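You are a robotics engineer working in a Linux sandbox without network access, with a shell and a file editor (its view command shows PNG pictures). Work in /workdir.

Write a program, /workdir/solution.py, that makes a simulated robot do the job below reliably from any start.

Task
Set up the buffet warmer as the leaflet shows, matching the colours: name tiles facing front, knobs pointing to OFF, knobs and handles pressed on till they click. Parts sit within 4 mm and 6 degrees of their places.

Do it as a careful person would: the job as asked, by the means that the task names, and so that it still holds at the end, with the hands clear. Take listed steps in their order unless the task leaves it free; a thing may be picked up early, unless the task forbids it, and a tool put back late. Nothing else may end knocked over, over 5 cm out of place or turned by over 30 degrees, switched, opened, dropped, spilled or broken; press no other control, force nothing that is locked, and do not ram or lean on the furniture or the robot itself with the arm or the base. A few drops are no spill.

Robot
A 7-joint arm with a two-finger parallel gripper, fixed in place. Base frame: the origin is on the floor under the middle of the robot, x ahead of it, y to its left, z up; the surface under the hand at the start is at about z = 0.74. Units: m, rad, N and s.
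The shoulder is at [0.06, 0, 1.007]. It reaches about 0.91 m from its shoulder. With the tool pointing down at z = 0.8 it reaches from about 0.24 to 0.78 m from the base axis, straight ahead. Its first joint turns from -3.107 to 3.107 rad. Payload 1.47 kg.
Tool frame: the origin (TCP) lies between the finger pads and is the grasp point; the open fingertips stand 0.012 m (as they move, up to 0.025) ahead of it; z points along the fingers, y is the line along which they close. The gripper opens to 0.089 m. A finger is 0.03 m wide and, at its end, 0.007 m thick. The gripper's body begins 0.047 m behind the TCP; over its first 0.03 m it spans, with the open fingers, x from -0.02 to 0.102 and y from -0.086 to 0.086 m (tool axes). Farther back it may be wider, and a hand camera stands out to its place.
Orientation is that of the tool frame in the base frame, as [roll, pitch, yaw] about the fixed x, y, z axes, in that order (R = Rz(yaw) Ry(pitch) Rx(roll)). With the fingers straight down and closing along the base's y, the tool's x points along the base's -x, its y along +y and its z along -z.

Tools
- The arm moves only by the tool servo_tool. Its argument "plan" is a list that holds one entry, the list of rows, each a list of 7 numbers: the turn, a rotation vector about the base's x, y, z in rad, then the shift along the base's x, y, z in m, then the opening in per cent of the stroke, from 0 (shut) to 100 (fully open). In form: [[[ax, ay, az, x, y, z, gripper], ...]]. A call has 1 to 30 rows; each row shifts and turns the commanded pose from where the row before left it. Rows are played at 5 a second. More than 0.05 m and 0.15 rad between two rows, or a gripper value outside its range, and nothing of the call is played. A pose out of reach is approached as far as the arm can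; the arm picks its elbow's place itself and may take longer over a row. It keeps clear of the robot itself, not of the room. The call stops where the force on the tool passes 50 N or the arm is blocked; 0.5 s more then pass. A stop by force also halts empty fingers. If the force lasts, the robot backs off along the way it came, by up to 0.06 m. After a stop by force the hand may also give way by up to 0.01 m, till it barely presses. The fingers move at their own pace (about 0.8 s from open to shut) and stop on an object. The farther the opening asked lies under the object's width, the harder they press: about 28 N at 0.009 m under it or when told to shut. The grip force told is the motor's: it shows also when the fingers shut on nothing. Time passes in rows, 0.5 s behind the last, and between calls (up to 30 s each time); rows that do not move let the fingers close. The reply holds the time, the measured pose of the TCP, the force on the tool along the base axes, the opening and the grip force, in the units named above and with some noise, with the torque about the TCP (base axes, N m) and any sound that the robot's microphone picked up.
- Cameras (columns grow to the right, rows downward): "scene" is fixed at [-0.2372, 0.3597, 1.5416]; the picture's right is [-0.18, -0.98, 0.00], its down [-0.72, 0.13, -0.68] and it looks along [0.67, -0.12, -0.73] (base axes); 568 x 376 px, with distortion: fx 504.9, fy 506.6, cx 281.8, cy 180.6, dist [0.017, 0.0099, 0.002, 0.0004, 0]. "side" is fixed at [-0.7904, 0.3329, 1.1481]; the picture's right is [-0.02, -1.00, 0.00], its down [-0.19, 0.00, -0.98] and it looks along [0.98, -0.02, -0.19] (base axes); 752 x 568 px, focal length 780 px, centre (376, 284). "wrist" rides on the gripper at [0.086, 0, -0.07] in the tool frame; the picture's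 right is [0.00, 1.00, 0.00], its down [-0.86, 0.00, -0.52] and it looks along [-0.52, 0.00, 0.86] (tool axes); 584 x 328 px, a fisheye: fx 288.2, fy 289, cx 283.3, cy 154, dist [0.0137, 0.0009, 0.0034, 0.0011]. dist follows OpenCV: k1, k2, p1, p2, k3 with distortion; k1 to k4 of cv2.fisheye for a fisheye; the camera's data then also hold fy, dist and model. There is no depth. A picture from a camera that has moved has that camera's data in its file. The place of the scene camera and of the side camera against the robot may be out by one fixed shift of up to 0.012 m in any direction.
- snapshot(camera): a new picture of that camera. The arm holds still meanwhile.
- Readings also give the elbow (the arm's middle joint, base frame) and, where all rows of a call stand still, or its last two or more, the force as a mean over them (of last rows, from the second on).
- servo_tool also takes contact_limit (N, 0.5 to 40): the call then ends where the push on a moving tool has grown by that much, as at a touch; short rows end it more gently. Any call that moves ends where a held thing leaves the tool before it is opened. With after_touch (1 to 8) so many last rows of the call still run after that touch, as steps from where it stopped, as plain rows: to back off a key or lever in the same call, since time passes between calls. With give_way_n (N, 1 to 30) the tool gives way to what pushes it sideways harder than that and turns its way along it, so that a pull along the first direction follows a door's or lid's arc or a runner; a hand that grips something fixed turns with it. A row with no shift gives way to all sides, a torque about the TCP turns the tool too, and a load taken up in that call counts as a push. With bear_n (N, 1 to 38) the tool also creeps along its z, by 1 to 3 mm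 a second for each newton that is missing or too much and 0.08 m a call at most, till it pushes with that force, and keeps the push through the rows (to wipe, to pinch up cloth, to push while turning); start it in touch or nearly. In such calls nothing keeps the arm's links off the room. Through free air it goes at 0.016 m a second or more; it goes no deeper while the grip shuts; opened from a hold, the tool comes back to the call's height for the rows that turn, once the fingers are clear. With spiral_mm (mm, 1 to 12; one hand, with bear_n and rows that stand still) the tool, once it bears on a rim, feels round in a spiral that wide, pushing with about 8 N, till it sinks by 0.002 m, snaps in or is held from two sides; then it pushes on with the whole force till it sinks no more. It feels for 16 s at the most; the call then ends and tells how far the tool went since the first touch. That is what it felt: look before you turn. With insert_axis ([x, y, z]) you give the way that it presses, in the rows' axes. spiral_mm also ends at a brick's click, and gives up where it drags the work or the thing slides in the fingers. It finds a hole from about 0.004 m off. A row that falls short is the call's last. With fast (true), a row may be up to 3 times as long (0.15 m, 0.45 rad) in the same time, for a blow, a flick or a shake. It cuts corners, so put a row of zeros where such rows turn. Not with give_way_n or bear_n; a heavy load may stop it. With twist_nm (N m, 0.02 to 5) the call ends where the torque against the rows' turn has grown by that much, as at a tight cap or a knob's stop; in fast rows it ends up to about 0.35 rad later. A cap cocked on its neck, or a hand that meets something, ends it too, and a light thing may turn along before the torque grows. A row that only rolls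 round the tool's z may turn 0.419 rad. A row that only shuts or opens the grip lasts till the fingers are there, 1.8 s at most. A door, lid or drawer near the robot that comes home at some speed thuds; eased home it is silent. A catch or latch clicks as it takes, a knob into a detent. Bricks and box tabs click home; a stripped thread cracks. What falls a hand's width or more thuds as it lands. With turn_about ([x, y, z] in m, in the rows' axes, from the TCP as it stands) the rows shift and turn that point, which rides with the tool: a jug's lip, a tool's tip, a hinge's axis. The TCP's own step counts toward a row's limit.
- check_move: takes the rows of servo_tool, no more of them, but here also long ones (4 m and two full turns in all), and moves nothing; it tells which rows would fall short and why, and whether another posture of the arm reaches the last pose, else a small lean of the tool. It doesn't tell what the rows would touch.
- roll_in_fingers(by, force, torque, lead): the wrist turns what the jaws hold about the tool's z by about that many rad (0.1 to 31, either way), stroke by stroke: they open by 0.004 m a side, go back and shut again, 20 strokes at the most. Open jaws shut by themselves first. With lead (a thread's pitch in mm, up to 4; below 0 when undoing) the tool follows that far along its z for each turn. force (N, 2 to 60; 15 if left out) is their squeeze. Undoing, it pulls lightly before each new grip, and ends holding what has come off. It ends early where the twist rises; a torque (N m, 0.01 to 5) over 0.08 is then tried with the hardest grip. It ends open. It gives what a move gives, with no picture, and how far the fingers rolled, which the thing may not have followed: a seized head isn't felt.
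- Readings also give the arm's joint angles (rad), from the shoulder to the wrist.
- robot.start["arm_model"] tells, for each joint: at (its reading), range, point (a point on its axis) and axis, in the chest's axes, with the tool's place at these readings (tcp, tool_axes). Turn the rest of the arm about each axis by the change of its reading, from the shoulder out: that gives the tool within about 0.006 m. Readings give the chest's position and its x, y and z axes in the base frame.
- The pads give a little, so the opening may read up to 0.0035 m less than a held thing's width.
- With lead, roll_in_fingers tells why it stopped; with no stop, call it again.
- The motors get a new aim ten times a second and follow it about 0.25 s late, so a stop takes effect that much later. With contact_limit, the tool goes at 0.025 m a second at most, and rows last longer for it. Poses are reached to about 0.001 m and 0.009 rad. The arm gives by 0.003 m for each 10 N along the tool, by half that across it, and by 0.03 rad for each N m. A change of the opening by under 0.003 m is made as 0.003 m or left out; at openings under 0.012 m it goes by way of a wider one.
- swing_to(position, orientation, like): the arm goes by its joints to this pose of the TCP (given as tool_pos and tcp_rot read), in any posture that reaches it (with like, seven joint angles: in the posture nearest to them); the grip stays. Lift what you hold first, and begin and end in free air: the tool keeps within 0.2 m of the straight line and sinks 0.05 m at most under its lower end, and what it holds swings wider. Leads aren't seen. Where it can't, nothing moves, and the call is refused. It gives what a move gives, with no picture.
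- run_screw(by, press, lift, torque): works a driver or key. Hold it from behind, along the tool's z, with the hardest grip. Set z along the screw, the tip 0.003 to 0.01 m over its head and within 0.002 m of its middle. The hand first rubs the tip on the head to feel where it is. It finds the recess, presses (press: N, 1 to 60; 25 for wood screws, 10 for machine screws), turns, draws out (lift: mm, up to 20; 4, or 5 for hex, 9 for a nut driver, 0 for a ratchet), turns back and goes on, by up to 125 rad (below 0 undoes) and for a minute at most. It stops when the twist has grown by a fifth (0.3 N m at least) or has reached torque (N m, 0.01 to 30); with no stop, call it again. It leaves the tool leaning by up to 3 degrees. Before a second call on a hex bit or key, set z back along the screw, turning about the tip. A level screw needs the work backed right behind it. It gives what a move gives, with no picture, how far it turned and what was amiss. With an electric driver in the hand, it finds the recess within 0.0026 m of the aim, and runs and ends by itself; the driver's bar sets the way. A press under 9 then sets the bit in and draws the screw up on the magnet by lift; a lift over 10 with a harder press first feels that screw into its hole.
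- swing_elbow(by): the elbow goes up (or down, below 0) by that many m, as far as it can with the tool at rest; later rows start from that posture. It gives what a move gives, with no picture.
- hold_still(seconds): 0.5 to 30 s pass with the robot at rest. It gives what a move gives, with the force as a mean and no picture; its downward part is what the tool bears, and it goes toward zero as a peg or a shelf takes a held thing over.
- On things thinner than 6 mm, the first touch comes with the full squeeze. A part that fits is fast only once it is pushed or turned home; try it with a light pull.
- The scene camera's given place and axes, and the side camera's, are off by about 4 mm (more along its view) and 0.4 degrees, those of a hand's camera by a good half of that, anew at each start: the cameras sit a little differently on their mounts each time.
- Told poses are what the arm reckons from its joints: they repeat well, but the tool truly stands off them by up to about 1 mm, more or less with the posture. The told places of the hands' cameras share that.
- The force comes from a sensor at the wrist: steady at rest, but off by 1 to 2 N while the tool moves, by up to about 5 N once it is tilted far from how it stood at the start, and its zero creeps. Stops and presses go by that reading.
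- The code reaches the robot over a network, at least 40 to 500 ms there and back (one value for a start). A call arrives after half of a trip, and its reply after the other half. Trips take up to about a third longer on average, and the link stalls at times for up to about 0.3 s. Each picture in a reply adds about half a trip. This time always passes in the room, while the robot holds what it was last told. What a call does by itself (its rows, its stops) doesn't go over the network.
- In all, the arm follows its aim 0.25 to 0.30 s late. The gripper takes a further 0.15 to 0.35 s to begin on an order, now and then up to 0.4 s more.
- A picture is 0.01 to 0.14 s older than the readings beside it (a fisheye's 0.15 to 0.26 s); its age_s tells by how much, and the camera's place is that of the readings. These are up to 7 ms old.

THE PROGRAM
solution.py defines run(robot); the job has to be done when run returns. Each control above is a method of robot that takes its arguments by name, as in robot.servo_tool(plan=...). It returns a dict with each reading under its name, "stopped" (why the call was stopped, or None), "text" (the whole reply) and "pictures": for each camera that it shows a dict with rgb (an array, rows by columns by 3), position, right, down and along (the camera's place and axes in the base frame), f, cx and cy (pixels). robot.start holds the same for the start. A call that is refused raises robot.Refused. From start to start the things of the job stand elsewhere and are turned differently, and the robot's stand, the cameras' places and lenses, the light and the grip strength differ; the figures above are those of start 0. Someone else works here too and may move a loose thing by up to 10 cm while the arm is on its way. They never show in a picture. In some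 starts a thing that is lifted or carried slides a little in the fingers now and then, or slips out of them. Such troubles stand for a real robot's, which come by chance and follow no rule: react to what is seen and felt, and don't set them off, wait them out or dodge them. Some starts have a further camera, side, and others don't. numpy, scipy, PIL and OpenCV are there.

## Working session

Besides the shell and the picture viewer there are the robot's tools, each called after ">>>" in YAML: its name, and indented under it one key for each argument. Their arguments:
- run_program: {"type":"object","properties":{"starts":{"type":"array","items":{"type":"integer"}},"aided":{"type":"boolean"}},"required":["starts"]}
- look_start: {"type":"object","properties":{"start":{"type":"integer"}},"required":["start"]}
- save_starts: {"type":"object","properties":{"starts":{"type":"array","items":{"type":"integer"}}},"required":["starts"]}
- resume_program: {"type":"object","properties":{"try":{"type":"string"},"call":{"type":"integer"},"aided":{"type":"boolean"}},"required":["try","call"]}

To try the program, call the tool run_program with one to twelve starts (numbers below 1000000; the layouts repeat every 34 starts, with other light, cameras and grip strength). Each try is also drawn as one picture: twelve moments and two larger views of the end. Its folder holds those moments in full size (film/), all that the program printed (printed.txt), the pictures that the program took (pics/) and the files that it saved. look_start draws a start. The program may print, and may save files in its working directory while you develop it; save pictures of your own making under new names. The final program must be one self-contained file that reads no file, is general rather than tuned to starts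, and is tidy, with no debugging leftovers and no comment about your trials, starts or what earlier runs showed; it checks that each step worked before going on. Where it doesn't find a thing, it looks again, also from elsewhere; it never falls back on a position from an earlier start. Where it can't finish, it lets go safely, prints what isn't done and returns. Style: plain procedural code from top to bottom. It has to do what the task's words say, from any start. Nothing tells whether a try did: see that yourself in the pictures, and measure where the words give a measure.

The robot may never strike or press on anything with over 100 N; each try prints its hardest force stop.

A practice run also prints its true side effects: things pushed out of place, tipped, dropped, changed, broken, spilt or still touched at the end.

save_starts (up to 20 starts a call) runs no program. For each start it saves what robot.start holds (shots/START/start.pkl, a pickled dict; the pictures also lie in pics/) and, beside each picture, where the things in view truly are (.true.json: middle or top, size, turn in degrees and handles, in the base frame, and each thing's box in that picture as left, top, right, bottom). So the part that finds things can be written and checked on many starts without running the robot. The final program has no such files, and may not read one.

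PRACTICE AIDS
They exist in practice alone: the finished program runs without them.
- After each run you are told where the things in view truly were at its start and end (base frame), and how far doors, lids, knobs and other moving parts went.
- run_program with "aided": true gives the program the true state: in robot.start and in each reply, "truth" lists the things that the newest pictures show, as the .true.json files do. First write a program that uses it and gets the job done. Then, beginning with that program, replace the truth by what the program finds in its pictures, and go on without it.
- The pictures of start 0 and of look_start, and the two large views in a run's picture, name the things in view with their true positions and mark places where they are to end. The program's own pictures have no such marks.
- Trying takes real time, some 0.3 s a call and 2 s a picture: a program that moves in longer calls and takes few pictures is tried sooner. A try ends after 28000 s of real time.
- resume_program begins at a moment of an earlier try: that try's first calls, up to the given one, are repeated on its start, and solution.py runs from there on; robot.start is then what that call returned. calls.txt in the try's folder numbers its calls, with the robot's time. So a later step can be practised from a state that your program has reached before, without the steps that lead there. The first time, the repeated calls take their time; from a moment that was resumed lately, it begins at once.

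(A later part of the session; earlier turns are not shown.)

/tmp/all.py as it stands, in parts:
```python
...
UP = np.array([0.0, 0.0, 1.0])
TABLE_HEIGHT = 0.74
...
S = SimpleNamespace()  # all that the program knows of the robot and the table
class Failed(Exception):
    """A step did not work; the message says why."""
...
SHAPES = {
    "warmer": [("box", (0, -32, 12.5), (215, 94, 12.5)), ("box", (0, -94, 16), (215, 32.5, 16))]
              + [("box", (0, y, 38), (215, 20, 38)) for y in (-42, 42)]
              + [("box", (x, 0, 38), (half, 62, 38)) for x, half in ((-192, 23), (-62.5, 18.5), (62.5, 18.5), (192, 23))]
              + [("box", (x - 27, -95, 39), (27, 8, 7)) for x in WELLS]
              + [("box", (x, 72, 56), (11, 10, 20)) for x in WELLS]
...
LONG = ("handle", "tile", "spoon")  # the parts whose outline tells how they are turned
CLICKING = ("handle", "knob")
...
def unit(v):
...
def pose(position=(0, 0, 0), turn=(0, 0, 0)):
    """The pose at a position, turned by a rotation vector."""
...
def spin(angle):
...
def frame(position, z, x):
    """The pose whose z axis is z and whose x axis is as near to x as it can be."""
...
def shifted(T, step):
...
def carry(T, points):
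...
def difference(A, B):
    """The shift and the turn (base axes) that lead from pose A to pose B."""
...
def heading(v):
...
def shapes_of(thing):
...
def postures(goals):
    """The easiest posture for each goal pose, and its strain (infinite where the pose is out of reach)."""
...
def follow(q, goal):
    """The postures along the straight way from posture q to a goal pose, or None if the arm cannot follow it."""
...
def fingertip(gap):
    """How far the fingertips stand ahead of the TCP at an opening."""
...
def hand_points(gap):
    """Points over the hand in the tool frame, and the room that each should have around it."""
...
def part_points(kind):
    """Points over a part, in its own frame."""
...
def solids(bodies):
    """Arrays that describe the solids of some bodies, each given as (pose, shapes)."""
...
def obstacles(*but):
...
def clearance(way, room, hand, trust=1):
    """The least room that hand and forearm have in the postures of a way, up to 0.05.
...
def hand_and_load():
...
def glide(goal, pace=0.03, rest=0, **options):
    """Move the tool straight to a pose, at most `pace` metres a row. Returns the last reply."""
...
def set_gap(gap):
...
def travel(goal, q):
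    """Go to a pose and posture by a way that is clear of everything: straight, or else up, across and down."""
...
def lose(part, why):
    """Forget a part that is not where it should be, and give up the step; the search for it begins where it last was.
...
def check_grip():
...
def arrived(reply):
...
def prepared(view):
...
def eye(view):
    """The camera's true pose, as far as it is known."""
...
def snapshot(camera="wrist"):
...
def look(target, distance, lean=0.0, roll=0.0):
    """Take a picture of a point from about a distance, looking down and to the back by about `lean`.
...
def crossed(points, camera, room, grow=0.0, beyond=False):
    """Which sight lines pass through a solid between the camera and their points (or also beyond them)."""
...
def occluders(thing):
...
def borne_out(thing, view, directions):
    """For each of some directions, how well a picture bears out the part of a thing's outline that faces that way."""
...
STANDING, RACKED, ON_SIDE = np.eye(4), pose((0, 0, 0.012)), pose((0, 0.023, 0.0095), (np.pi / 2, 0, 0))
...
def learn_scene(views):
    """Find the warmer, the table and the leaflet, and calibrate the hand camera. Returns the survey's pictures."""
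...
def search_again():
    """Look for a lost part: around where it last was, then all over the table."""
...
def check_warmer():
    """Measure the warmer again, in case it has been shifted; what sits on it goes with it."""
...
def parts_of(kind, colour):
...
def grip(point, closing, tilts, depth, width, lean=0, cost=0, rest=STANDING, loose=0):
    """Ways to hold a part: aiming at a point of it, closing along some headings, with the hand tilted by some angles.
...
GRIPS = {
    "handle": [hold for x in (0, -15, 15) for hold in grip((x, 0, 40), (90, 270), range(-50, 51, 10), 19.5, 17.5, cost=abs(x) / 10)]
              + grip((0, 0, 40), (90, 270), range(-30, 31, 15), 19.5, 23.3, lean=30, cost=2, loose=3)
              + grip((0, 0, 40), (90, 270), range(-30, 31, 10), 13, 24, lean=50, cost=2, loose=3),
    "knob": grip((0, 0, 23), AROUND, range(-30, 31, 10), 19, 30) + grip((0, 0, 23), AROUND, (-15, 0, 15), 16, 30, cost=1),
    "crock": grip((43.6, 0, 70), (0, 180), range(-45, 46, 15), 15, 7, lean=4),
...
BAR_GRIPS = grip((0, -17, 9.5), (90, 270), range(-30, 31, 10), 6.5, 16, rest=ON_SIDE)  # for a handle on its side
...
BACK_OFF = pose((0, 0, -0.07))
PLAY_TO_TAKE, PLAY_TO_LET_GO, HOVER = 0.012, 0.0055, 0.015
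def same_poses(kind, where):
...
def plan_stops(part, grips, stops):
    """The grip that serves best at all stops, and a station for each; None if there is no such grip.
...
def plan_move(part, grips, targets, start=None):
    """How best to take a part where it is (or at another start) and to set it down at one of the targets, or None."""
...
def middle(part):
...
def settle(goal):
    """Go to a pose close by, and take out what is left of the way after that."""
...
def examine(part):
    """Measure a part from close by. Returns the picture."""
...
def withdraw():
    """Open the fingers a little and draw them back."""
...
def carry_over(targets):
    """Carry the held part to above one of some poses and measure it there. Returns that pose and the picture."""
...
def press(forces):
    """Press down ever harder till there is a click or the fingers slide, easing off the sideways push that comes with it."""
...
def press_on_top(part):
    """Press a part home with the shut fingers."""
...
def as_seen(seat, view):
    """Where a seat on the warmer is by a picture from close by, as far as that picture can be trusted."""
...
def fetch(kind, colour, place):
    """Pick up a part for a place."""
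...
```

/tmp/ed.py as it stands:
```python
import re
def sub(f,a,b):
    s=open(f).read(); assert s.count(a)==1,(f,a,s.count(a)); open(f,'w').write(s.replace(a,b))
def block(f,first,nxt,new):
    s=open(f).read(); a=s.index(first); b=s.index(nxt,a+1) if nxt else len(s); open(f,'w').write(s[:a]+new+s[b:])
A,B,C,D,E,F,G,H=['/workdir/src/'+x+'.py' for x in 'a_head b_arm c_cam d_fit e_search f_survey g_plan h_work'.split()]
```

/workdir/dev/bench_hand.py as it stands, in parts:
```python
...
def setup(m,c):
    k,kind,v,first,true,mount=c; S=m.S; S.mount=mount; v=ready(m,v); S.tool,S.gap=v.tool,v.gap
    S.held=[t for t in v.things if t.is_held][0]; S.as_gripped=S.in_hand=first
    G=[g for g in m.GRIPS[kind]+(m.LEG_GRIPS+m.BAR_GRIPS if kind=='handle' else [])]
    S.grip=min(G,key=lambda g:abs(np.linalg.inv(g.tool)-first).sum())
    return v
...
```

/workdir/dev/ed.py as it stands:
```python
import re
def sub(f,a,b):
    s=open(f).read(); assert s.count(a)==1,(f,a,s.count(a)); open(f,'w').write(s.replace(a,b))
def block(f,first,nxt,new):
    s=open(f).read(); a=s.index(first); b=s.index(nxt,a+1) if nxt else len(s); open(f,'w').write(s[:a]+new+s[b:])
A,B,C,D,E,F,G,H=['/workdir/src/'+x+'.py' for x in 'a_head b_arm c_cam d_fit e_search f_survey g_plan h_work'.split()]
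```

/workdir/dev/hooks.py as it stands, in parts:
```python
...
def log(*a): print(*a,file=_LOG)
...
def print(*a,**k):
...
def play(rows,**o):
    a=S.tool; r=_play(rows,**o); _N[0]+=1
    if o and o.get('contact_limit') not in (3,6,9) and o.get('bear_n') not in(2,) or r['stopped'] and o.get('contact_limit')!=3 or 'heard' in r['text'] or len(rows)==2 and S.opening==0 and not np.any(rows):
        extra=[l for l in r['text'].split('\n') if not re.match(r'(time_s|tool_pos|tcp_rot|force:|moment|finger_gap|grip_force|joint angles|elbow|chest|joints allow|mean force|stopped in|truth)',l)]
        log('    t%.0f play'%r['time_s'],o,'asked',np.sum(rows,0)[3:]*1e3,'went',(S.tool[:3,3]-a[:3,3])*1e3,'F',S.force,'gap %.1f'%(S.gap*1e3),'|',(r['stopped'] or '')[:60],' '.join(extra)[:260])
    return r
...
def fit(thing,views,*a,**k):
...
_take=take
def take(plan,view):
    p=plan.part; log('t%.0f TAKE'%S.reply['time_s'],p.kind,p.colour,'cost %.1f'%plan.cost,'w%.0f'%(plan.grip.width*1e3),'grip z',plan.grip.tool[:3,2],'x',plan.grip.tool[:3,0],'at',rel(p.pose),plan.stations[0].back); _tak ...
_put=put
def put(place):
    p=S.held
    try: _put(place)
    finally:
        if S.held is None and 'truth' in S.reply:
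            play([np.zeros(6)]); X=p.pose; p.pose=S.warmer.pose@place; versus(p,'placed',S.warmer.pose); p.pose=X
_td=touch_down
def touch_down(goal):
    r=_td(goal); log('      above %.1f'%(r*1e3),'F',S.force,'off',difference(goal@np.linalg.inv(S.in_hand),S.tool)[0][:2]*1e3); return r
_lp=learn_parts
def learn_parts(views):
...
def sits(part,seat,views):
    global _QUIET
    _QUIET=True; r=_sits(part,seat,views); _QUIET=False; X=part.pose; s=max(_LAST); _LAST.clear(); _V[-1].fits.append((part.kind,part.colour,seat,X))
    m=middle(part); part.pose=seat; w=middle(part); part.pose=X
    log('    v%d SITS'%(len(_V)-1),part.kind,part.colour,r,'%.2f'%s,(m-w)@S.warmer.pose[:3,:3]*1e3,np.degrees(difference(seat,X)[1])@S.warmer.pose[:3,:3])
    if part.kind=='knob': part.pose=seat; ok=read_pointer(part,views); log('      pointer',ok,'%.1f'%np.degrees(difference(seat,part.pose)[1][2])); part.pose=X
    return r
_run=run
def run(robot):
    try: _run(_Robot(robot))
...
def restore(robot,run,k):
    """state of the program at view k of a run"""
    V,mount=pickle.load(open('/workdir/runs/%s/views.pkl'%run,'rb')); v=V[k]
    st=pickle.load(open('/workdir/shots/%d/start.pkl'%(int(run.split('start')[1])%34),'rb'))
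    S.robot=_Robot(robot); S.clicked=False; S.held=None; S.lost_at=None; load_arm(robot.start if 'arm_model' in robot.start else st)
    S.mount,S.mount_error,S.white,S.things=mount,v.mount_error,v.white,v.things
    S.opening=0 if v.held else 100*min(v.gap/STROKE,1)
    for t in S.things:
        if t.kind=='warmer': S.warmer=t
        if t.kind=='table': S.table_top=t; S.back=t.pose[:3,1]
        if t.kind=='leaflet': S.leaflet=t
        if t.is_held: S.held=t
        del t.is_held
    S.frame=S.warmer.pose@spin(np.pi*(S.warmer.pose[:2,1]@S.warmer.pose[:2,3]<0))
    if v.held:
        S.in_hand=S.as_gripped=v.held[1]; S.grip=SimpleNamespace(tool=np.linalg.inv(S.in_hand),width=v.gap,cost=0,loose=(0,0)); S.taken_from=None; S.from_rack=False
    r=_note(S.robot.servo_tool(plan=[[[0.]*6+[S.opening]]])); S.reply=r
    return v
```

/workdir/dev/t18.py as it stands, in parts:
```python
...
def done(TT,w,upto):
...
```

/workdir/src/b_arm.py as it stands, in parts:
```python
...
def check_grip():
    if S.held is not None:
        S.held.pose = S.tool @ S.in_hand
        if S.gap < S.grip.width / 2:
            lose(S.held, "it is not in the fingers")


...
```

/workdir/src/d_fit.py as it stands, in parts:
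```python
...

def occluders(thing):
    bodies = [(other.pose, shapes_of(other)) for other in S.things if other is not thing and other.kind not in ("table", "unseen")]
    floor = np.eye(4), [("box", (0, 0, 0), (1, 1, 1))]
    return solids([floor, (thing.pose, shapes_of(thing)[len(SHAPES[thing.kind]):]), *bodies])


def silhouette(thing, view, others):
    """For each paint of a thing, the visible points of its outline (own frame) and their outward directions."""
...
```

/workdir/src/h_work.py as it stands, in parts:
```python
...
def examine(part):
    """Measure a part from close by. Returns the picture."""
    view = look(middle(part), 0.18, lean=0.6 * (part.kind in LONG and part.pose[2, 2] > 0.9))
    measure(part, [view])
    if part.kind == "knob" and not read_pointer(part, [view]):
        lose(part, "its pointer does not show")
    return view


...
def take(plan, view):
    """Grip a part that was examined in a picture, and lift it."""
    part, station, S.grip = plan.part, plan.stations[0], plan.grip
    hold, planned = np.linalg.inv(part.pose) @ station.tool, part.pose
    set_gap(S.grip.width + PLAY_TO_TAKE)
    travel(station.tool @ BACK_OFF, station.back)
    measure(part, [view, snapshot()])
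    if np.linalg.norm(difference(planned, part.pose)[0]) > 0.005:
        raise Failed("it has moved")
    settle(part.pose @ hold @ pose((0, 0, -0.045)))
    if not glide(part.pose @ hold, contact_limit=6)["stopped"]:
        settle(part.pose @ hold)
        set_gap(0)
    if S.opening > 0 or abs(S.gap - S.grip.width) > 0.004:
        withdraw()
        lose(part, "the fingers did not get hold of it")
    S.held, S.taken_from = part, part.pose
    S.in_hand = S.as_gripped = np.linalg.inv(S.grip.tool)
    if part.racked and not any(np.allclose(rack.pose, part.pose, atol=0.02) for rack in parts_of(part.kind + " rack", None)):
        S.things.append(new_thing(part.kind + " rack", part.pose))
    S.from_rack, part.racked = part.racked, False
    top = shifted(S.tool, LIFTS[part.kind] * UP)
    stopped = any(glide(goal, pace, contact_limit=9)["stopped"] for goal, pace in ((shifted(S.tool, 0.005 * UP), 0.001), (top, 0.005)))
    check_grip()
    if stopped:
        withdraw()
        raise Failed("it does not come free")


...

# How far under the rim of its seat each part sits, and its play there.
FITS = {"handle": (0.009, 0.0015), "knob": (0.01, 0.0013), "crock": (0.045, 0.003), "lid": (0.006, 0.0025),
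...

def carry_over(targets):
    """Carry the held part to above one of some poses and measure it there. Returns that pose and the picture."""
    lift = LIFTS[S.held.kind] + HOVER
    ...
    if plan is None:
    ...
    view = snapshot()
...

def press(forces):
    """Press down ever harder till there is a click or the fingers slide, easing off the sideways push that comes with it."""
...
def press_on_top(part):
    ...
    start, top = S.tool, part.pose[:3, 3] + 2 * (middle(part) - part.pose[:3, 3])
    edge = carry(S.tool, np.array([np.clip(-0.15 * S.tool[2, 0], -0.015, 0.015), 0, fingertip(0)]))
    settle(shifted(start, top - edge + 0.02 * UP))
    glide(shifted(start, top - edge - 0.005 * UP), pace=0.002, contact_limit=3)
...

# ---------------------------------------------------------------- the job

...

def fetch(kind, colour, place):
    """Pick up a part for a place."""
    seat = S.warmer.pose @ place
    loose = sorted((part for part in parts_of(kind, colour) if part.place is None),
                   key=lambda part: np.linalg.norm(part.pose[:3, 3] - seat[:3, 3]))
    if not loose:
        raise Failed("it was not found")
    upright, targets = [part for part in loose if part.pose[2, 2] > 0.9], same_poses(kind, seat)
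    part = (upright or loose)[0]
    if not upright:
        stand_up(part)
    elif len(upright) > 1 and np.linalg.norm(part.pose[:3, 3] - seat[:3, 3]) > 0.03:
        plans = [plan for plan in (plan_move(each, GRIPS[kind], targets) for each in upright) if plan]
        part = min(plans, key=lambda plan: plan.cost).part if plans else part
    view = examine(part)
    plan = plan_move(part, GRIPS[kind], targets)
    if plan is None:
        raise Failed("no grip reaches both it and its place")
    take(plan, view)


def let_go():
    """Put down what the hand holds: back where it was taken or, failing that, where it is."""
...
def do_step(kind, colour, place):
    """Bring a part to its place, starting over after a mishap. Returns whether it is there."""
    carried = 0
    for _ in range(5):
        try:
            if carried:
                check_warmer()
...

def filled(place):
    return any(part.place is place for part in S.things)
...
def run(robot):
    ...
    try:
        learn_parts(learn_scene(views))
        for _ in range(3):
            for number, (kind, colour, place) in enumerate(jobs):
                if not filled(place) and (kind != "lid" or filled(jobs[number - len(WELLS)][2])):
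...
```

```bash
cd /workdir && sed -i 's/m.LEG_GRIPS+m.BAR_GRIPS/m.BAR_GRIPS/' dev/bench_hand.py && cat dev/bench_hand.py && python - <<'E'
import sys; sys.path.insert(0,'/workdir/dev')
from ed import *
block(C,'def look(',None,'''def look(target, distance, lean=0.0, roll=0.0, part=None):
    """Take a picture of a point from about a distance, looking down and to the back by about `lean`.

    The point shows above the middle of the picture, clear of the fingers. Little should hide the `part`.
    """
    goals, costs, outward = [], [], unit((target - S.shoulder) * [1, 1, 0])
    for more_lean in (0, 0.2, 0.4, 0.6, -0.25, -0.5, -0.8):
        sight = unit(np.tan(lean) * S.back + np.tan(more_lean) * outward - UP)
        for further in (1, 1.25, 1.65):
            camera = frame(target - further * distance * sight, sight, np.cross(S.back, UP))
            hidden = crossed(carry(part.pose, part_points(part.kind)), camera[:3, 3], occluders(part, False)).mean() if part else 0
            for more_roll in (0, -0.4, 0.4, -0.9, 0.9, -1.5, 1.5, np.pi):
                goals.append(camera @ spin(roll + more_roll) @ pose(turn=(-0.18, 0, 0)) @ np.linalg.inv(S.mount))
                costs.append(3 * abs(more_lean) + 1.6 * abs(more_roll) ** 0.5 + 4 * (further - 1) + 12 * hidden)
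    q, strains = postures(goals)
    costs, room, hand = strains + costs, obstacles(), hand_and_load()
    for k in np.argsort(costs):
        if strains[k] < 5 and clearance(q[k], room, hand) > 0.035:
            try:
                travel(goals[k], q[k])
                return snapshot()
            except Failed:
                continue
    raise Failed("there is no place to look from")
''')
block(D,'def occluders','def silhouette','''def occluders(thing, own_rack=True):
    """The solids that may hide a thing."""
    bodies = [(other.pose, shapes_of(other)) for other in S.things if other is not thing and other.kind not in ("table", "unseen")]
    floor = np.eye(4), SHAPES["table"][:1]
    return solids([floor, *bodies] + [(thing.pose, SHAPES[thing.kind + " rack"]) for _ in range(own_rack and thing.racked)])


''')
E
```

```text
# in-hand benchmark: python bench_hand.py [kinds] ; cases cached in /tmp/hand_cases.pkl
from show import *
import re,os
MID=dict(knob=10,crock=38,lid=23.5,tile=22,spoon=64)
def cases(m,pats=('015','016','02','03','04','05')):
    C=pickle.load(open('/tmp/hand_cases.pkl','rb')) if os.path.exists('/tmp/hand_cases.pkl') else {}
    for f in sorted(sum((glob.glob(f'/workdir/runs/{p}*_*/views.pkl') for p in pats),[])):
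        run=f.split('/')[-2]
        if run in C: continue
        C[run]=[]; txt=open(f.replace('views.pkl','log.txt')).read()
        if 'TAKE' not in txt: continue
        V=load(m,run)
        for blk in re.split(r'\n(?=t\d+ TAKE)',txt)[1:]:
            first=None
            for x in re.finditer(r'v(\d+) fit (\w+) \S+ d [^\n]*\n +slid[^\n]*\n(?: +t\d+ [^\n]*\n)*(?: +TRUE in hand-est \[(.*?)\] yaw (\S+) tilt (\d+))?',blk):
                v=V[int(x[1])]; kind=x[2]; first=v.held[1] if first is None else first
                P=[P for k,c,P0,P in v.fits if k==kind][-1]
                true=None if x[3] is None else (m.carry(np.linalg.inv(v.tool)@P,np.array([0,0,MID[kind]/1e3]))+np.array(x[3].split(),float)/1e3,np.radians(float(x[4]))+m.heading(P[:,0]),int(x[5]))
                C[run].append((int(x[1]),kind,v,first,true,m.S.mount))
    pickle.dump(C,open('/tmp/hand_cases.pkl','wb')); return C
def setup(m,c):
    k,kind,v,first,true,mount=c; S=m.S; S.mount=mount; v=ready(m,v); S.tool,S.gap=v.tool,v.gap
    S.held=[t for t in v.things if t.is_held][0]; S.as_gripped=S.in_hand=first
    G=[g for g in m.GRIPS[kind]+(m.BAR_GRIPS if kind=='handle' else [])]
    S.grip=min(G,key=lambda g:abs(np.linalg.inv(g.tool)-first).sum())
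    return v
if __name__=='__main__':
    m=lib(); S=m.S; R={}
    for run,L in cases(m).items():
        for c in L:
            k,kind,_,first,true,_=c
            if sys.argv[1:] and kind not in sys.argv[1:]: continue
            v=setup(m,c); m.measure_in_hand(v); sl=(S.in_hand[:3,3]-first[:3,3])*1e3
            if true is None: print(run,k,kind,'slid',sl.round(1),np.degrees(m.difference(first,S.in_hand)[1]@first[:3,:3]).round(1)) if kind=='handle' else 0; continue
            mid=np.array([0,0,MID[kind]/1e3]); e=(true[0]-m.carry(S.in_hand,mid))*1e3; ts=(true[0]-m.carry(first,mid))*1e3
            yaw=(np.degrees(true[1]-m.heading((S.tool@S.in_hand)[:,0]))+180)%360-180 if kind in('spoon','tile','knob') else 0
            R.setdefault(kind,[]).append(np.r_[e,yaw])
            if abs(e).max()>2 or abs(yaw)>3 or ts[2]>2.5: print(run,k,kind,'true slide',ts.round(1),'tilt',true[2],'err',e.round(1),'yaw %.1f'%yaw,'!' if abs(e).max()>2 or abs(yaw)>3 else '')
    for k,E in R.items(): E=np.array(E); print(k,len(E),'median',np.median(E,0).round(1),'rms',np.sqrt((np.clip(E,-4,4)**2).mean(0)).round(1))
```

```bash
cd /workdir && python - <<'E'
import sys; sys.path.insert(0,'/workdir/dev')
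from ed import *
sub(C,'occluders(part, False)','occluders(part)')
block(D,'def occluders','def silhouette','''def occluders(thing):
    """The solids that may hide a thing: the floor, its own rack and the other things."""
    bodies = [(other.pose, shapes_of(other)) for other in S.things if other is not thing and other.kind not in ("table", "unseen")]
    return solids([(np.eye(4), SHAPES["table"][:1]), (thing.pose, shapes_of(thing)[len(SHAPES[thing.kind]):]), *bodies])


''')
sub(H,'''lean=0.6 * (part.kind in LONG and part.pose[2, 2] > 0.9))''','''lean=0.6 * (part.kind in LONG and part.pose[2, 2] > 0.9), part=part)''')
sub(H,'''    S.held, S.taken_from = part, part.pose
''','''    S.held, S.taken_from, S.gripped_gap = part, part.pose, S.gap
''')
block(H,'# How far under the rim','def carry_over','''# For each part: how far under the rim of its seat it sits, its play there, and the turn that its lead-in allows.
FITS = {"handle": (0.0105, 0.0015, 0.02), "knob": (0.0113, 0.0013, 0), "crock": (0.051, 0.003, 0),
        "lid": (0.0055, 0.0025, 0), "tile": (0.0113, 0.002, 0.05), "spoon": (0.035, 0.002, 0.13)}
GIVE = 0.00015  # how far the arm gives sideways for each newton
# Where to feel for a seat, in steps of the play: at its middle, on its rim, then all around.
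TAPS = [(0, 0), (0, 2.6)] + [(radius * np.cos(angle), radius * np.sin(angle)) for radius, count in ((1, 6), (1.9, 12), (2.8, 16))
                             for angle in np.arange(count) * 2 * np.pi / count]
NUDGES = [(0, 0, 0), (0, 0, 1), (0, 0, -1), (0.5, 0, 0), (-0.5, 0, 0), (0, 0.5, 0), (0, -0.5, 0)]


def measure_in_hand(view):
    """Find out how the held part lies between the fingers now: it may have slid toward their tips, or turned."""
    part, slides, supports = S.held, np.arange(-0.002, 0.026, 0.001), []
    ahead = 0.75 if part.kind == "tile" else 0.5  # the fingers' edges pass for the back edge of a tile
    for slide in slides:
        part.pose = S.tool @ pose((0, 0, slide)) @ S.as_gripped
        support = borne_out(part, view, (S.tool[:3, 2], -S.tool[:3, 2])) @ (ahead, 1 - ahead)
        supports.append(support - 2 * abs(slide) - 0.05 * (abs(slide) > 0.0015))
    part.pose = S.tool @ pose((0, 0, max(slides[np.argmax(supports)], 0))) @ S.as_gripped
    along = np.cross(S.tool[:3, 1], UP)
    pads = frame(carry(S.tool, np.array([0, 0, fingertip(S.gap) - 0.01])), np.cross(along, S.tool[:3, 1]), along)
    fit(part, [view], (0.001, 0, 0.001, S.grip.loose, 0.02, 0), (4, 3, 2), pads)
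    S.in_hand = np.linalg.inv(S.tool) @ part.pose


''')
block(H,'def touch_down','def press(','''def touch_down(tool):
    """Bring the tool over a pose and lower it gently till the held part rests on something."""
    settle(shifted(tool, (S.tool[2, 3] - tool[2, 3]) * UP))
    height = np.inf
    while S.tool[2, 3] < height - 0.0007:
        height = S.tool[2, 3]
        glide(shifted(S.tool, (tool[2, 3] - 0.012 - height) * UP), pace=0.001, contact_limit=2.5)
    check_grip()


def tries_at(goal):
    """The tool poses that bring the held part to a pose. Narrowed jaws tell of a twist, but not which way it goes."""
    twist = np.arccos(min(S.gap / S.gripped_gap, 1)) * (S.held.kind == "spoon")
    return [goal @ spin(turn) @ np.linalg.inv(S.in_hand) for turn in ((twist, -twist, 0) if twist > 0.14 else (0,))]


def lower_into(seat):
    """Lower the held part into a seat, feeling around for it where it lands on the rim, and finely in its lead-in.

    A part that has slid in the fingers touches early. So it counts as in only when it is well under the least
    height that the rim can have, or under a height at which it has touched before.
    """
    depth, play, turn = FITS[S.held.kind]
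    level, across = (seat @ np.linalg.inv(S.as_gripped))[2, 3], frame((0, 0, 0), UP, np.cross(S.tool[:3, 1], UP))
    room, hand = obstacles(), hand_points(S.grip.width)
    taps, pending, touches, rim, deepest = list(TAPS), [], [], depth, np.inf
    while len(touches) < 60 and (pending or taps):
        pending = pending or tries_at(shifted(seat, carry(across, play * np.array([*taps.pop(0), 0]))))
        tool = pending.pop(0)
        way = follow(S.joints, shifted(tool, depth * UP))
        if touches and (way is None or clearance(way[-1], room, hand) < 0.001):
            continue
        touch_down(tool)
        height = S.tool[2, 3] - level
        if height < rim - depth / 2:
            return
        rim = max(rim, height)
        touches.append((height, S.tool @ S.in_hand))
        lowest, spot = min(touches, key=lambda touch: touch[0])
        if lowest < min(rim - 0.001, deepest - 0.0005):
            deepest, spot[2, 3] = lowest, seat[2, 3]
            pending = [spot @ pose((play * x, play * y, 0), turn * twist * UP) @ np.linalg.inv(S.in_hand)
                       for x, y, twist in NUDGES if turn or not twist]
        elif len(touches) == 2 and deepest == np.inf:  # twice on the rim: its height tells how far the part has slid
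            S.in_hand = pose((0, 0, (depth - rim) / S.tool[2, 2] + S.as_gripped[2, 3] - S.in_hand[2, 3])) @ S.in_hand
            pending += tries_at(seat)
        clear = rim if len(touches) > 1 else max(rim, min(height, 0.015) + depth)
        arrived(glide(shifted(S.tool, (clear + 0.004 - height) * UP), rest=1))
    raise Failed("it does not go into its seat")


''')
sub(H,'''    edge = carry(S.tool, np.array([np.clip(-0.15 * S.tool[2, 0], -0.015, 0.015), 0, fingertip(0)]))
''','''    edge = carry(S.tool, np.r_[np.clip(-10 * S.tool[2, :2], -1, 1) * (0.015, 0.007), fingertip(0)])
''')
block(H,'def put(place)','# ---------------------------------------------------------------- the job','''def turn_to_off(knob, seat, view):
    """Read the pointer of the knob that was just let go of, and turn the knob on its shaft till it points to OFF."""
    for _ in range(4):
        knob.pose = seat
        fit(knob, [view], (0.002, 0.002, 0, 0, 0, 0), (6, 3, 2))
        wanted = knob.pose
        if not read_pointer(knob, [view]):
            view = look(middle(knob), 0.18, part=knob)
            continue
        if np.linalg.norm(difference(wanted, knob.pose)[1]) < np.radians(2.5):
            return
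        holds = [SimpleNamespace(**{**vars(hold), "cost": hold.cost}) for hold in GRIPS["knob"]]
        plan = plan_stops(knob, holds, [([knob.pose], PLAY_TO_LET_GO, 0), ([wanted], PLAY_TO_LET_GO, 0)])
        if plan is None:
            break
        S.grip = plan.grip
        travel(plan.stations[0].tool @ BACK_OFF, plan.stations[0].back)
        if not glide(plan.stations[0].tool, contact_limit=6)["stopped"]:
            set_gap(0)
            turn = difference(knob.pose, wanted)[1]
            count = int(np.linalg.norm(turn) / 0.02) + 1
            play([np.r_[turn / count, 0, 0, 0]] * count + [np.zeros(6)] * 2, turn_about=(middle(knob) - S.tool[:3, 3]).tolist())
        withdraw()
        view = snapshot()
    raise Failed("it does not point to OFF")


def put(place):
    """Set the held part into its place on the warmer and check that it sits there."""
    part = S.held
    seat = as_seen(*carry_over(same_poses(part.kind, S.warmer.pose @ place)))
    S.clicked = False
    lower_into(seat)
    press((8, 13, 17, 21, 25) if part.kind in CLICKING else (5,))
    withdraw()
    part.pose = seat
    if part.kind in CLICKING and not S.clicked:
        press_on_top(part)
        if not S.clicked:
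            raise Failed("it does not click")
    view = snapshot()
    if not sits(part, seat, [view]) and part.kind not in CLICKING:
        raise Failed("it does not sit right")
    part.place = place
    if part.kind == "knob":
        turn_to_off(part, seat, view)


def set_down(spots):
    """Set the held part down on a level surface, in one of some poses."""
    spot, _ = carry_over(spots)
    touch_down(spot @ np.linalg.inv(S.in_hand))
    part = S.held
    withdraw()
    part.pose = spot


def put_back():
    """Put the held part back where it was taken."""
    part, spots = S.held, same_poses(S.held.kind, S.taken_from)
    if not S.from_rack:
        return set_down(spots)
    lower_into(carry_over(spots)[0])
    withdraw()
    part.racked = True


def lay_over_well(handle, targets):
    """Move a handle that lies on its side onto the warmer, with its bar over a well. Returns whether that could be done.

    There a finger gets under the bar, for a slanting grip in which the handle can be turned upright.
    """
    spots = [S.warmer.pose @ pose((x, 0, 0.076), np.radians(turn) * UP) @ pose((0, 0.055, 0)) @ ON_SIDE
             for x, turn in ((0, 270), (-0.125, 270), (0, 90), (0.125, 90))]
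    onward = [(plan.cost, spot) for spot in spots for plan in [plan_move(handle, GRIPS["handle"], targets, spot)] if plan]
    view = examine(handle)
    for _, spot in sorted(onward, key=lambda entry: entry[0]):
        plan = plan_move(handle, BAR_GRIPS, [spot])
        if plan:
            take(plan, view)
            set_down([spot])
            return True
    return False


''')
block(H,'def fetch(','def let_go','''def fetch(kind, colour, place):
    """Pick up a part for a place: one that lies on its side first, else the one that is easiest to bring there."""
    targets = same_poses(kind, S.warmer.pose @ place)
    loose = [part for part in parts_of(kind, colour) if part.place is None]
    if not loose:
        raise Failed("it was not found")
    chosen = [part for part in loose if np.linalg.norm(part.pose[:3, 3] - targets[0][:3, 3]) < 0.03]
    for part in loose:
        if not chosen and part.pose[2, 2] < 0.5 and (plan_move(part, GRIPS[kind], targets) or lay_over_well(part, targets)):
            chosen = [part]
    if not chosen and len(loose) > 1:
        plans = [plan for plan in (plan_move(part, GRIPS[kind], targets) for part in loose) if plan]
        chosen = [plan.part for plan in sorted(plans, key=lambda plan: plan.cost)]
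    part = (chosen or loose)[0]
    view = examine(part)
    plan = plan_move(part, GRIPS[kind], targets)
    if plan is None:
        raise Failed("no grip reaches both it and its place")
    take(plan, view)


''')
sub(H,'''        learn_parts(learn_scene(views))
''','''        learn_parts(learn_scene(views))
        jobs[:2] = sorted(jobs[:2], key=lambda job: np.linalg.norm((S.warmer.pose @ job[2])[:2, 3]))  # the nearer end first
''')
sub(H,'''        holds = [SimpleNamespace(**{**vars(hold), "cost": hold.cost}) for hold in GRIPS["knob"]]
        plan = plan_stops(knob, holds,''','''        plan = plan_stops(knob, GRIPS["knob"],''')
E
python - <<'E'
import sys; sys.path.insert(0,'/workdir/dev')
from ed import *
f='/workdir/dev/hooks.py'
sub(f,'''    r=_td(goal); log('      above %.1f'%(r*1e3),'F',S.force,'off',difference(goal@np.linalg.inv(S.in_hand),S.tool)[0][:2]*1e3); return r''','''    _td(goal); W=S.warmer.pose[:3,:3]; X=np.linalg.inv(S.warmer.pose)@S.tool@S.in_hand
    log('      above %.1f'%((S.tool[2,3]-goal[2,3])*1e3),'at',X[:2,3]*1e3,'%.1f'%np.degrees(heading(X[:,0])),'F',S.force@W,'off',(difference(goal,S.tool)[0]@W)[:2]*1e3,'gap %.1f'%(S.gap*1e3))''')
sub(f,"o.get('contact_limit') not in (3,6,9)","o.get('contact_limit') not in (2.5,3,6,9)")
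sub(f,"r['stopped'] and o.get('contact_limit')!=3","r['stopped'] and o.get('contact_limit') not in(2.5,3)")
sub(f,"""    if part.kind=='knob': part.pose=seat; ok=read_pointer(part,views); log('      pointer',ok,'%.1f'%np.degrees(difference(seat,part.pose)[1][2])); part.pose=X
""","")
sub(f,"_run=run\n","""_rp=read_pointer
def read_pointer(k,views):
    P=k.pose; r=_rp(k,views)
    if k.place is not None: log('      pointer',r,'%.1f'%np.degrees(difference(P,k.pose)[1][2]))
    return r
_run=run
""")
sub(f,"loose=(0,0)); S.taken_from=None;","loose=0); S.gripped_gap=v.gap; S.taken_from=None;")
E
./mk dev/none.py; cd dev; python bench_hand.py
```

```text
015_start12 13 handle slid [ 0.1  0.  -0.1] [-0.  0. -0.]
015_start15 13 handle slid [ 0.2 -0.  -0.1] [-0. -0.  0.]
015_start15 17 handle slid [-0.4 -0.  -0.2] [ 0.   0.1 -0. ]
015_start17 13 handle slid [-0.6  0.   1.3] [-0.  -0.2 -0. ]
015_start19 13 handle slid [ 0.1 -0.  -0. ] [ 0. -0.  0.]
015_start2 13 handle slid [-0.  -0.   0.9] [ 0.  -0.1  0. ]
015_start2 17 handle slid [-0.1 -0.   0.1] [-0.   0.1  0. ]
015_start20 13 handle slid [ 0.1 -0.   0.8] [-0.  0. -0.]
015_start20 17 handle slid [ 0. -0.  3.] [ 0. -0. -0.]
015_start27 22 handle slid [ 0.2  0.  -0. ] [-0. -0. -0.]
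015_start27 26 handle slid [-0.5  0.  -0.4] [ 0.  -0.2  0. ]
015_start27 83 spoon true slide [-1.4  0.   0.1] tilt 1 err [-1.   0.   0.4] yaw 6.1 !
015_start27 87 spoon true slide [-0.4 -0.2  0.9] tilt 0 err [-0.5 -0.2  0.6] yaw 7.2 !
015_start27 91 spoon true slide [-0.3  0.4 -0.5] tilt 0 err [-0.1  0.4 -0.3] yaw 4.1 !
015_start3 13 handle slid [ 0.4 -0.   1.1] [-0.   0.1  0. ]
015_start30 13 handle slid [ 0.4 -0.   1.1] [ 0.   0.3 -0. ]
015_start30 17 handle slid [-0.2  0.  -0. ] [-0.  -0.1  0. ]
015_start41 13 handle slid [-0.  0.  3.] [0. 0. 0.]
015_start41 17 handle slid [-0.2  0.  -0.1] [ 0.  -0.1 -0. ]
015_start41 41 crock true slide [-0.9  1.3  3.4] tilt 0 err [-1.5  1.3  1.3] yaw 0.0 
015_start41 57 tile true slide [-0.1  1.2  0.4] tilt 0 err [-0.2  1.2  0.3] yaw 6.0 !
015_start41 58 tile true slide [0.1 0.3 0.2] tilt 1 err [-0.   0.3  0.1] yaw 6.1 !
015_start41 64 tile true slide [ 0.2 -0.6  3.1] tilt 2 err [ 0.1 -0.6  0. ] yaw 0.1 
015_start47 13 handle slid [0.5 0.  7. ] [ 0.  -0.2 -0. ]
015_start47 17 handle slid [0.1 0.  1. ] [-0.  0.  0.]
015_start6 13 handle slid [-0.2  0.  -0.1] [ 0.  -0.1 -0. ]
016_start12 13 handle slid [ 0.1 -0.  -0.4] [ 0.  -0.1  0. ]
016_start12 18 handle slid [-0.2 -0.   0. ] [-0.   0.   0.3]
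016_start12 21 handle slid [-0.3  0.  -0.1] [-0.1 -0.  -0. ]
016_start12 29 handle slid [-0.4  0.  -0.1] [-0.  -0.   0.4]
016_start12 32 handle slid [-0.4 -0.  -0. ] [-0.1 -0.   0. ]
016_start15 13 handle slid [-0.3 -0.  -0.2] [-0.  -0.1  0. ]
016_start15 17 handle slid [-0.3 -0.  -0.3] [-0.  -0.3  0. ]
016_start17 13 handle slid [-0.4  0.   0. ] [ 0.   0.1 -0. ]
016_start19 13 handle slid [ 0.3 -0.   3.1] [ 0.   0.2 -0. ]
016_start19 18 handle slid [0.1 0.  0.9] [-0.  -0.  -0.3]
016_start19 21 handle slid [0.6 0.  1.3] [ 0.3 -0.   0. ]
016_start2 13 handle slid [-0.1 -0.   0.8] [-0. -0. -0.]
016_start2 17 handle slid [ 0.1 -0.   0.1] [-0.  0. -0.]
016_start20 13 handle slid [ 0.1  0.  -0. ] [-0.  -0.1  0. ]
016_start20 17 handle slid [0.1 0.  2.8] [-0. -0. -0.]
016_start20 42 crock true slide [-1.4  0.3 -2.3] tilt 1 err [-1.3  0.3 -2.2] yaw 0.0 !
016_start20 72 tile true slide [-2.5 -0.4  0.9] tilt 1 err [-2.5 -0.4  0.9] yaw 0.4 !
016_start20 78 tile true slide [-2.1  0.5  0.4] tilt 1 err [-2.1  0.5  0.4] yaw 0.4 !
016_start27 13 handle slid [-0.1  0.  -0.1] [-0.  -0.1 -0. ]
016_start27 17 handle slid [ 0.  -0.  -0.2] [-0. -0.  0.]
016_start3 13 handle slid [-0.1  0.  -0.2] [-0.  0. -0.]
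016_start3 18 handle slid [0.1 0.  0. ] [0. 0. 0.]
016_start3 21 handle slid [-0.1  0.   0. ] [-0.  0. -0.]
016_start30 13 handle slid [-0.2  0.  -0.2] [ 0.  -0.2 -0. ]
016_start30 17 handle slid [-0.3  0.  -0.3] [ 0.  -0.1  0. ]
016_start30 54 crock true slide [ 0.2  5.  10.6] tilt 7 err [0.1 5.  6.6] yaw 0.0 !
016_start30 74 tile true slide [ 0.6 -0.2  5.4] tilt 3 err [ 0.6 -0.2 -2.7] yaw -0.1 !
016_start30 82 spoon true slide [2.2 1.6 1.2] tilt 1 err [ 2.1  1.6 -0. ] yaw -0.4 !
016_start30 91 spoon true slide [-2.1 -0.3  0.2] tilt 3 err [-2.1 -0.3  0.2] yaw 14.4 !
016_start41 13 handle slid [ 0.1 -0.   0. ] [-0.  0. -0.]
016_start41 17 handle slid [ 0.5 -0.   6. ] [ 0.  -0.3 -0. ]
016_start41 54 lid true slide [-1.6  0.9  5.1] tilt 0 err [-0.9  0.9  1.1] yaw 0.0 
016_start41 82 spoon true slide [-1.2 -0.4 -0.5] tilt 1 err [-1.3 -0.4 -1.7] yaw 15.3 !
016_start41 85 spoon true slide [-3.2  0.4 -1.7] tilt 3 err [-3.1  0.4 -1.7] yaw 20.1 !
016_start47 13 handle slid [-0.3  0.   2.9] [-0.  -0.1 -0. ]
016_start47 17 handle slid [0.3 0.  0.2] [-0. -0.  0.]
016_start47 33 crock true slide [ 0. -0.  5.] tilt 0 err [-0.   0.  -0.2] yaw 0.0 
016_start6 13 handle slid [ 0.1 -0.   3.9] [-0. -0.  0.]
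016_start6 18 handle slid [0.2 0.  0.1] [0. 0. 0.]
016_start6 25 handle slid [-0.1 -0.   7.8] [ 0.1 -0.  -0. ]
016_start6 28 handle slid [ 0.1 -0.   2.2] [0.1 0.  0. ]
knob 41 median [ 0.1  0.1 -0.   0.6] rms [0.7 0.6 0.7 0.9]
crock 36 median [0.1 0.3 0.4 0. ] rms [0.7 1.  1.  0. ]
lid 36 median [0.2 0.  0.1 0. ] rms [0.8 0.8 0.5 0. ]
tile 38 median [ 0.  -0.  -0.1  0.1] rms [1.  0.4 0.7 1.1]
spoon 22 median [-0.4  0.   0.1  0. ] rms [1.2 0.6 0.8 2.1]
```

```bash
cd /workdir && python - <<'E'
import sys; sys.path.insert(0,'/workdir/dev')
from ed import *
sub(H,'''    """Grip a part that was examined in a picture, and lift it."""''','''    """Grip a part that was examined in a picture, and lift it. Returns False, with the hand open, if it is fast."""''')
sub(H,'''        withdraw()
        raise Failed("it does not come free")
''','''        withdraw()
        part.racked = S.from_rack
    return not stopped
''')
sub(H,'''def turn_to_off(knob, seat, view):
    """Read the pointer of the knob that was just let go of, and turn the knob on its shaft till it points to OFF."""
    for _ in range(4):
''','''def turn_to_off(knob, seat):
    """Read the pointer of the knob that was just let go of, and turn the knob on its shaft till it points to OFF."""
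    view = snapshot()
    for _ in range(4):
''')
sub(H,'''        if not S.clicked:
            raise Failed("it does not click")
    view = snapshot()
    if not sits(part, seat, [view]) and part.kind not in CLICKING:
        raise Failed("it does not sit right")
    part.place = place
    if part.kind == "knob":
        turn_to_off(part, seat, view)
''','''        if not S.clicked:
            raise Failed("it does not click")
    if part.kind not in CLICKING and not sits(part, seat, [snapshot()]):
        raise Failed("it does not sit right")
''')
sub(H,'''        if plan:
            take(plan, view)
            set_down([spot])''','''        if plan and take(plan, view):
            set_down([spot])''')
block(H,'def fetch(','def filled','''def fetch(kind, colour, place):
    """Pick up a part for a place, and return it. One that proves to be clicked on there already stays where it is.

    A part that is at that place comes first, then one that lies on its side, then the one that is easiest to bring.
    """
    targets = same_poses(kind, S.warmer.pose @ place)
    loose = [part for part in parts_of(kind, colour) if part.place is None]
    if not loose:
        raise Failed("it was not found")
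    chosen = there = [part for part in loose if np.linalg.norm(part.pose[:3, 3] - targets[0][:3, 3]) < 0.02]
    for part in loose:
        if not chosen and part.pose[2, 2] < 0.5 and (plan_move(part, GRIPS[kind], targets) or lay_over_well(part, targets)):
            chosen = [part]
    if not chosen and len(loose) > 1:
        plans = [plan for plan in (plan_move(part, GRIPS[kind], targets) for part in loose) if plan]
        chosen = [plan.part for plan in sorted(plans, key=lambda plan: plan.cost)]
    part = (chosen or loose)[0]
    view = examine(part)
    plan = plan_move(part, GRIPS[kind], targets)
    if plan is None:
        raise Failed("no grip reaches both it and its place")
    if not take(plan, view) and not (there and kind in CLICKING):
        raise Failed("it does not come free")
    return part


def put_down_here():
    glide(shifted(S.tool, (TABLE_HEIGHT - S.tool[2, 3]) * UP), pace=0.005, contact_limit=4)
    withdraw()


def let_go():
    """Put down what the hand holds: back where it was taken or, failing that, on whatever is under it."""
    for put_down in (put_back, put_down_here):
        try:
            if S.held is not None:
                put_down()
        except (Failed, S.robot.Refused) as why:
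            print(f"putting down: {why}")


def do_step(kind, colour, place):
    """Bring a part to its place, starting over after a mishap. Returns whether it is there."""
    carried = 0
    for _ in range(5):
        try:
            if carried:
                check_warmer()
            if S.held is not None and carried > 1:
                S.grip.cost += 1
                put_back()
            if S.lost_at is not None:
                search_again()
            part, carried = (S.held, carried + 1) if S.held else (fetch(kind, colour, place), 1)
            if S.held is not None:
                put(place)
            if kind == "knob":
                turn_to_off(part, S.warmer.pose @ place)
            part.place = place
            return True
        except Failed as why:
            print(f"{colour or 'a'} {kind}: {why}")
    let_go()
    return False


''')
sub(H,'''    carried = 0
    for _ in range(5):
        try:
            if carried:''','''    carried = 0
    for _ in range(5):
        try:
            if carried:''')
sub(B,'''        if S.gap < S.grip.width / 2:
            lose(S.held, "it is not in the fingers")
''','''        if S.gap < 0.002:
            lose(S.held, "it is not in the fingers")
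        if S.gap < S.grip.width / 2:
            raise Failed("it has turned in the fingers")
''')
f='/workdir/dev/hooks.py'
sub(f,"plan.stations[0].back); _take(plan,view)","plan.stations[0].back); return _take(plan,view)")
sub(f,"    if k.place is not None: log(","    if k.pose[2,3]>.76: log(")
sub(f,"_run=run\n","""_insp=inspect
def inspect():
    _insp(); V=[prepared(SimpleNamespace(**vars(v))) for v in _V[-4:]]
    for t in S.things:
        if t.place is not None and t.kind=='handle': sits(t,S.warmer.pose@t.place,V)
_run=run
""")
E
./mk dev/none.py; cat > dev/run_handles.py <<'E'

_steps=steps
def steps(order): return _steps(order)[:5]
def inspect(): snapshot()
E
./mk dev/run_handles.py
```

```text
(no output)
```

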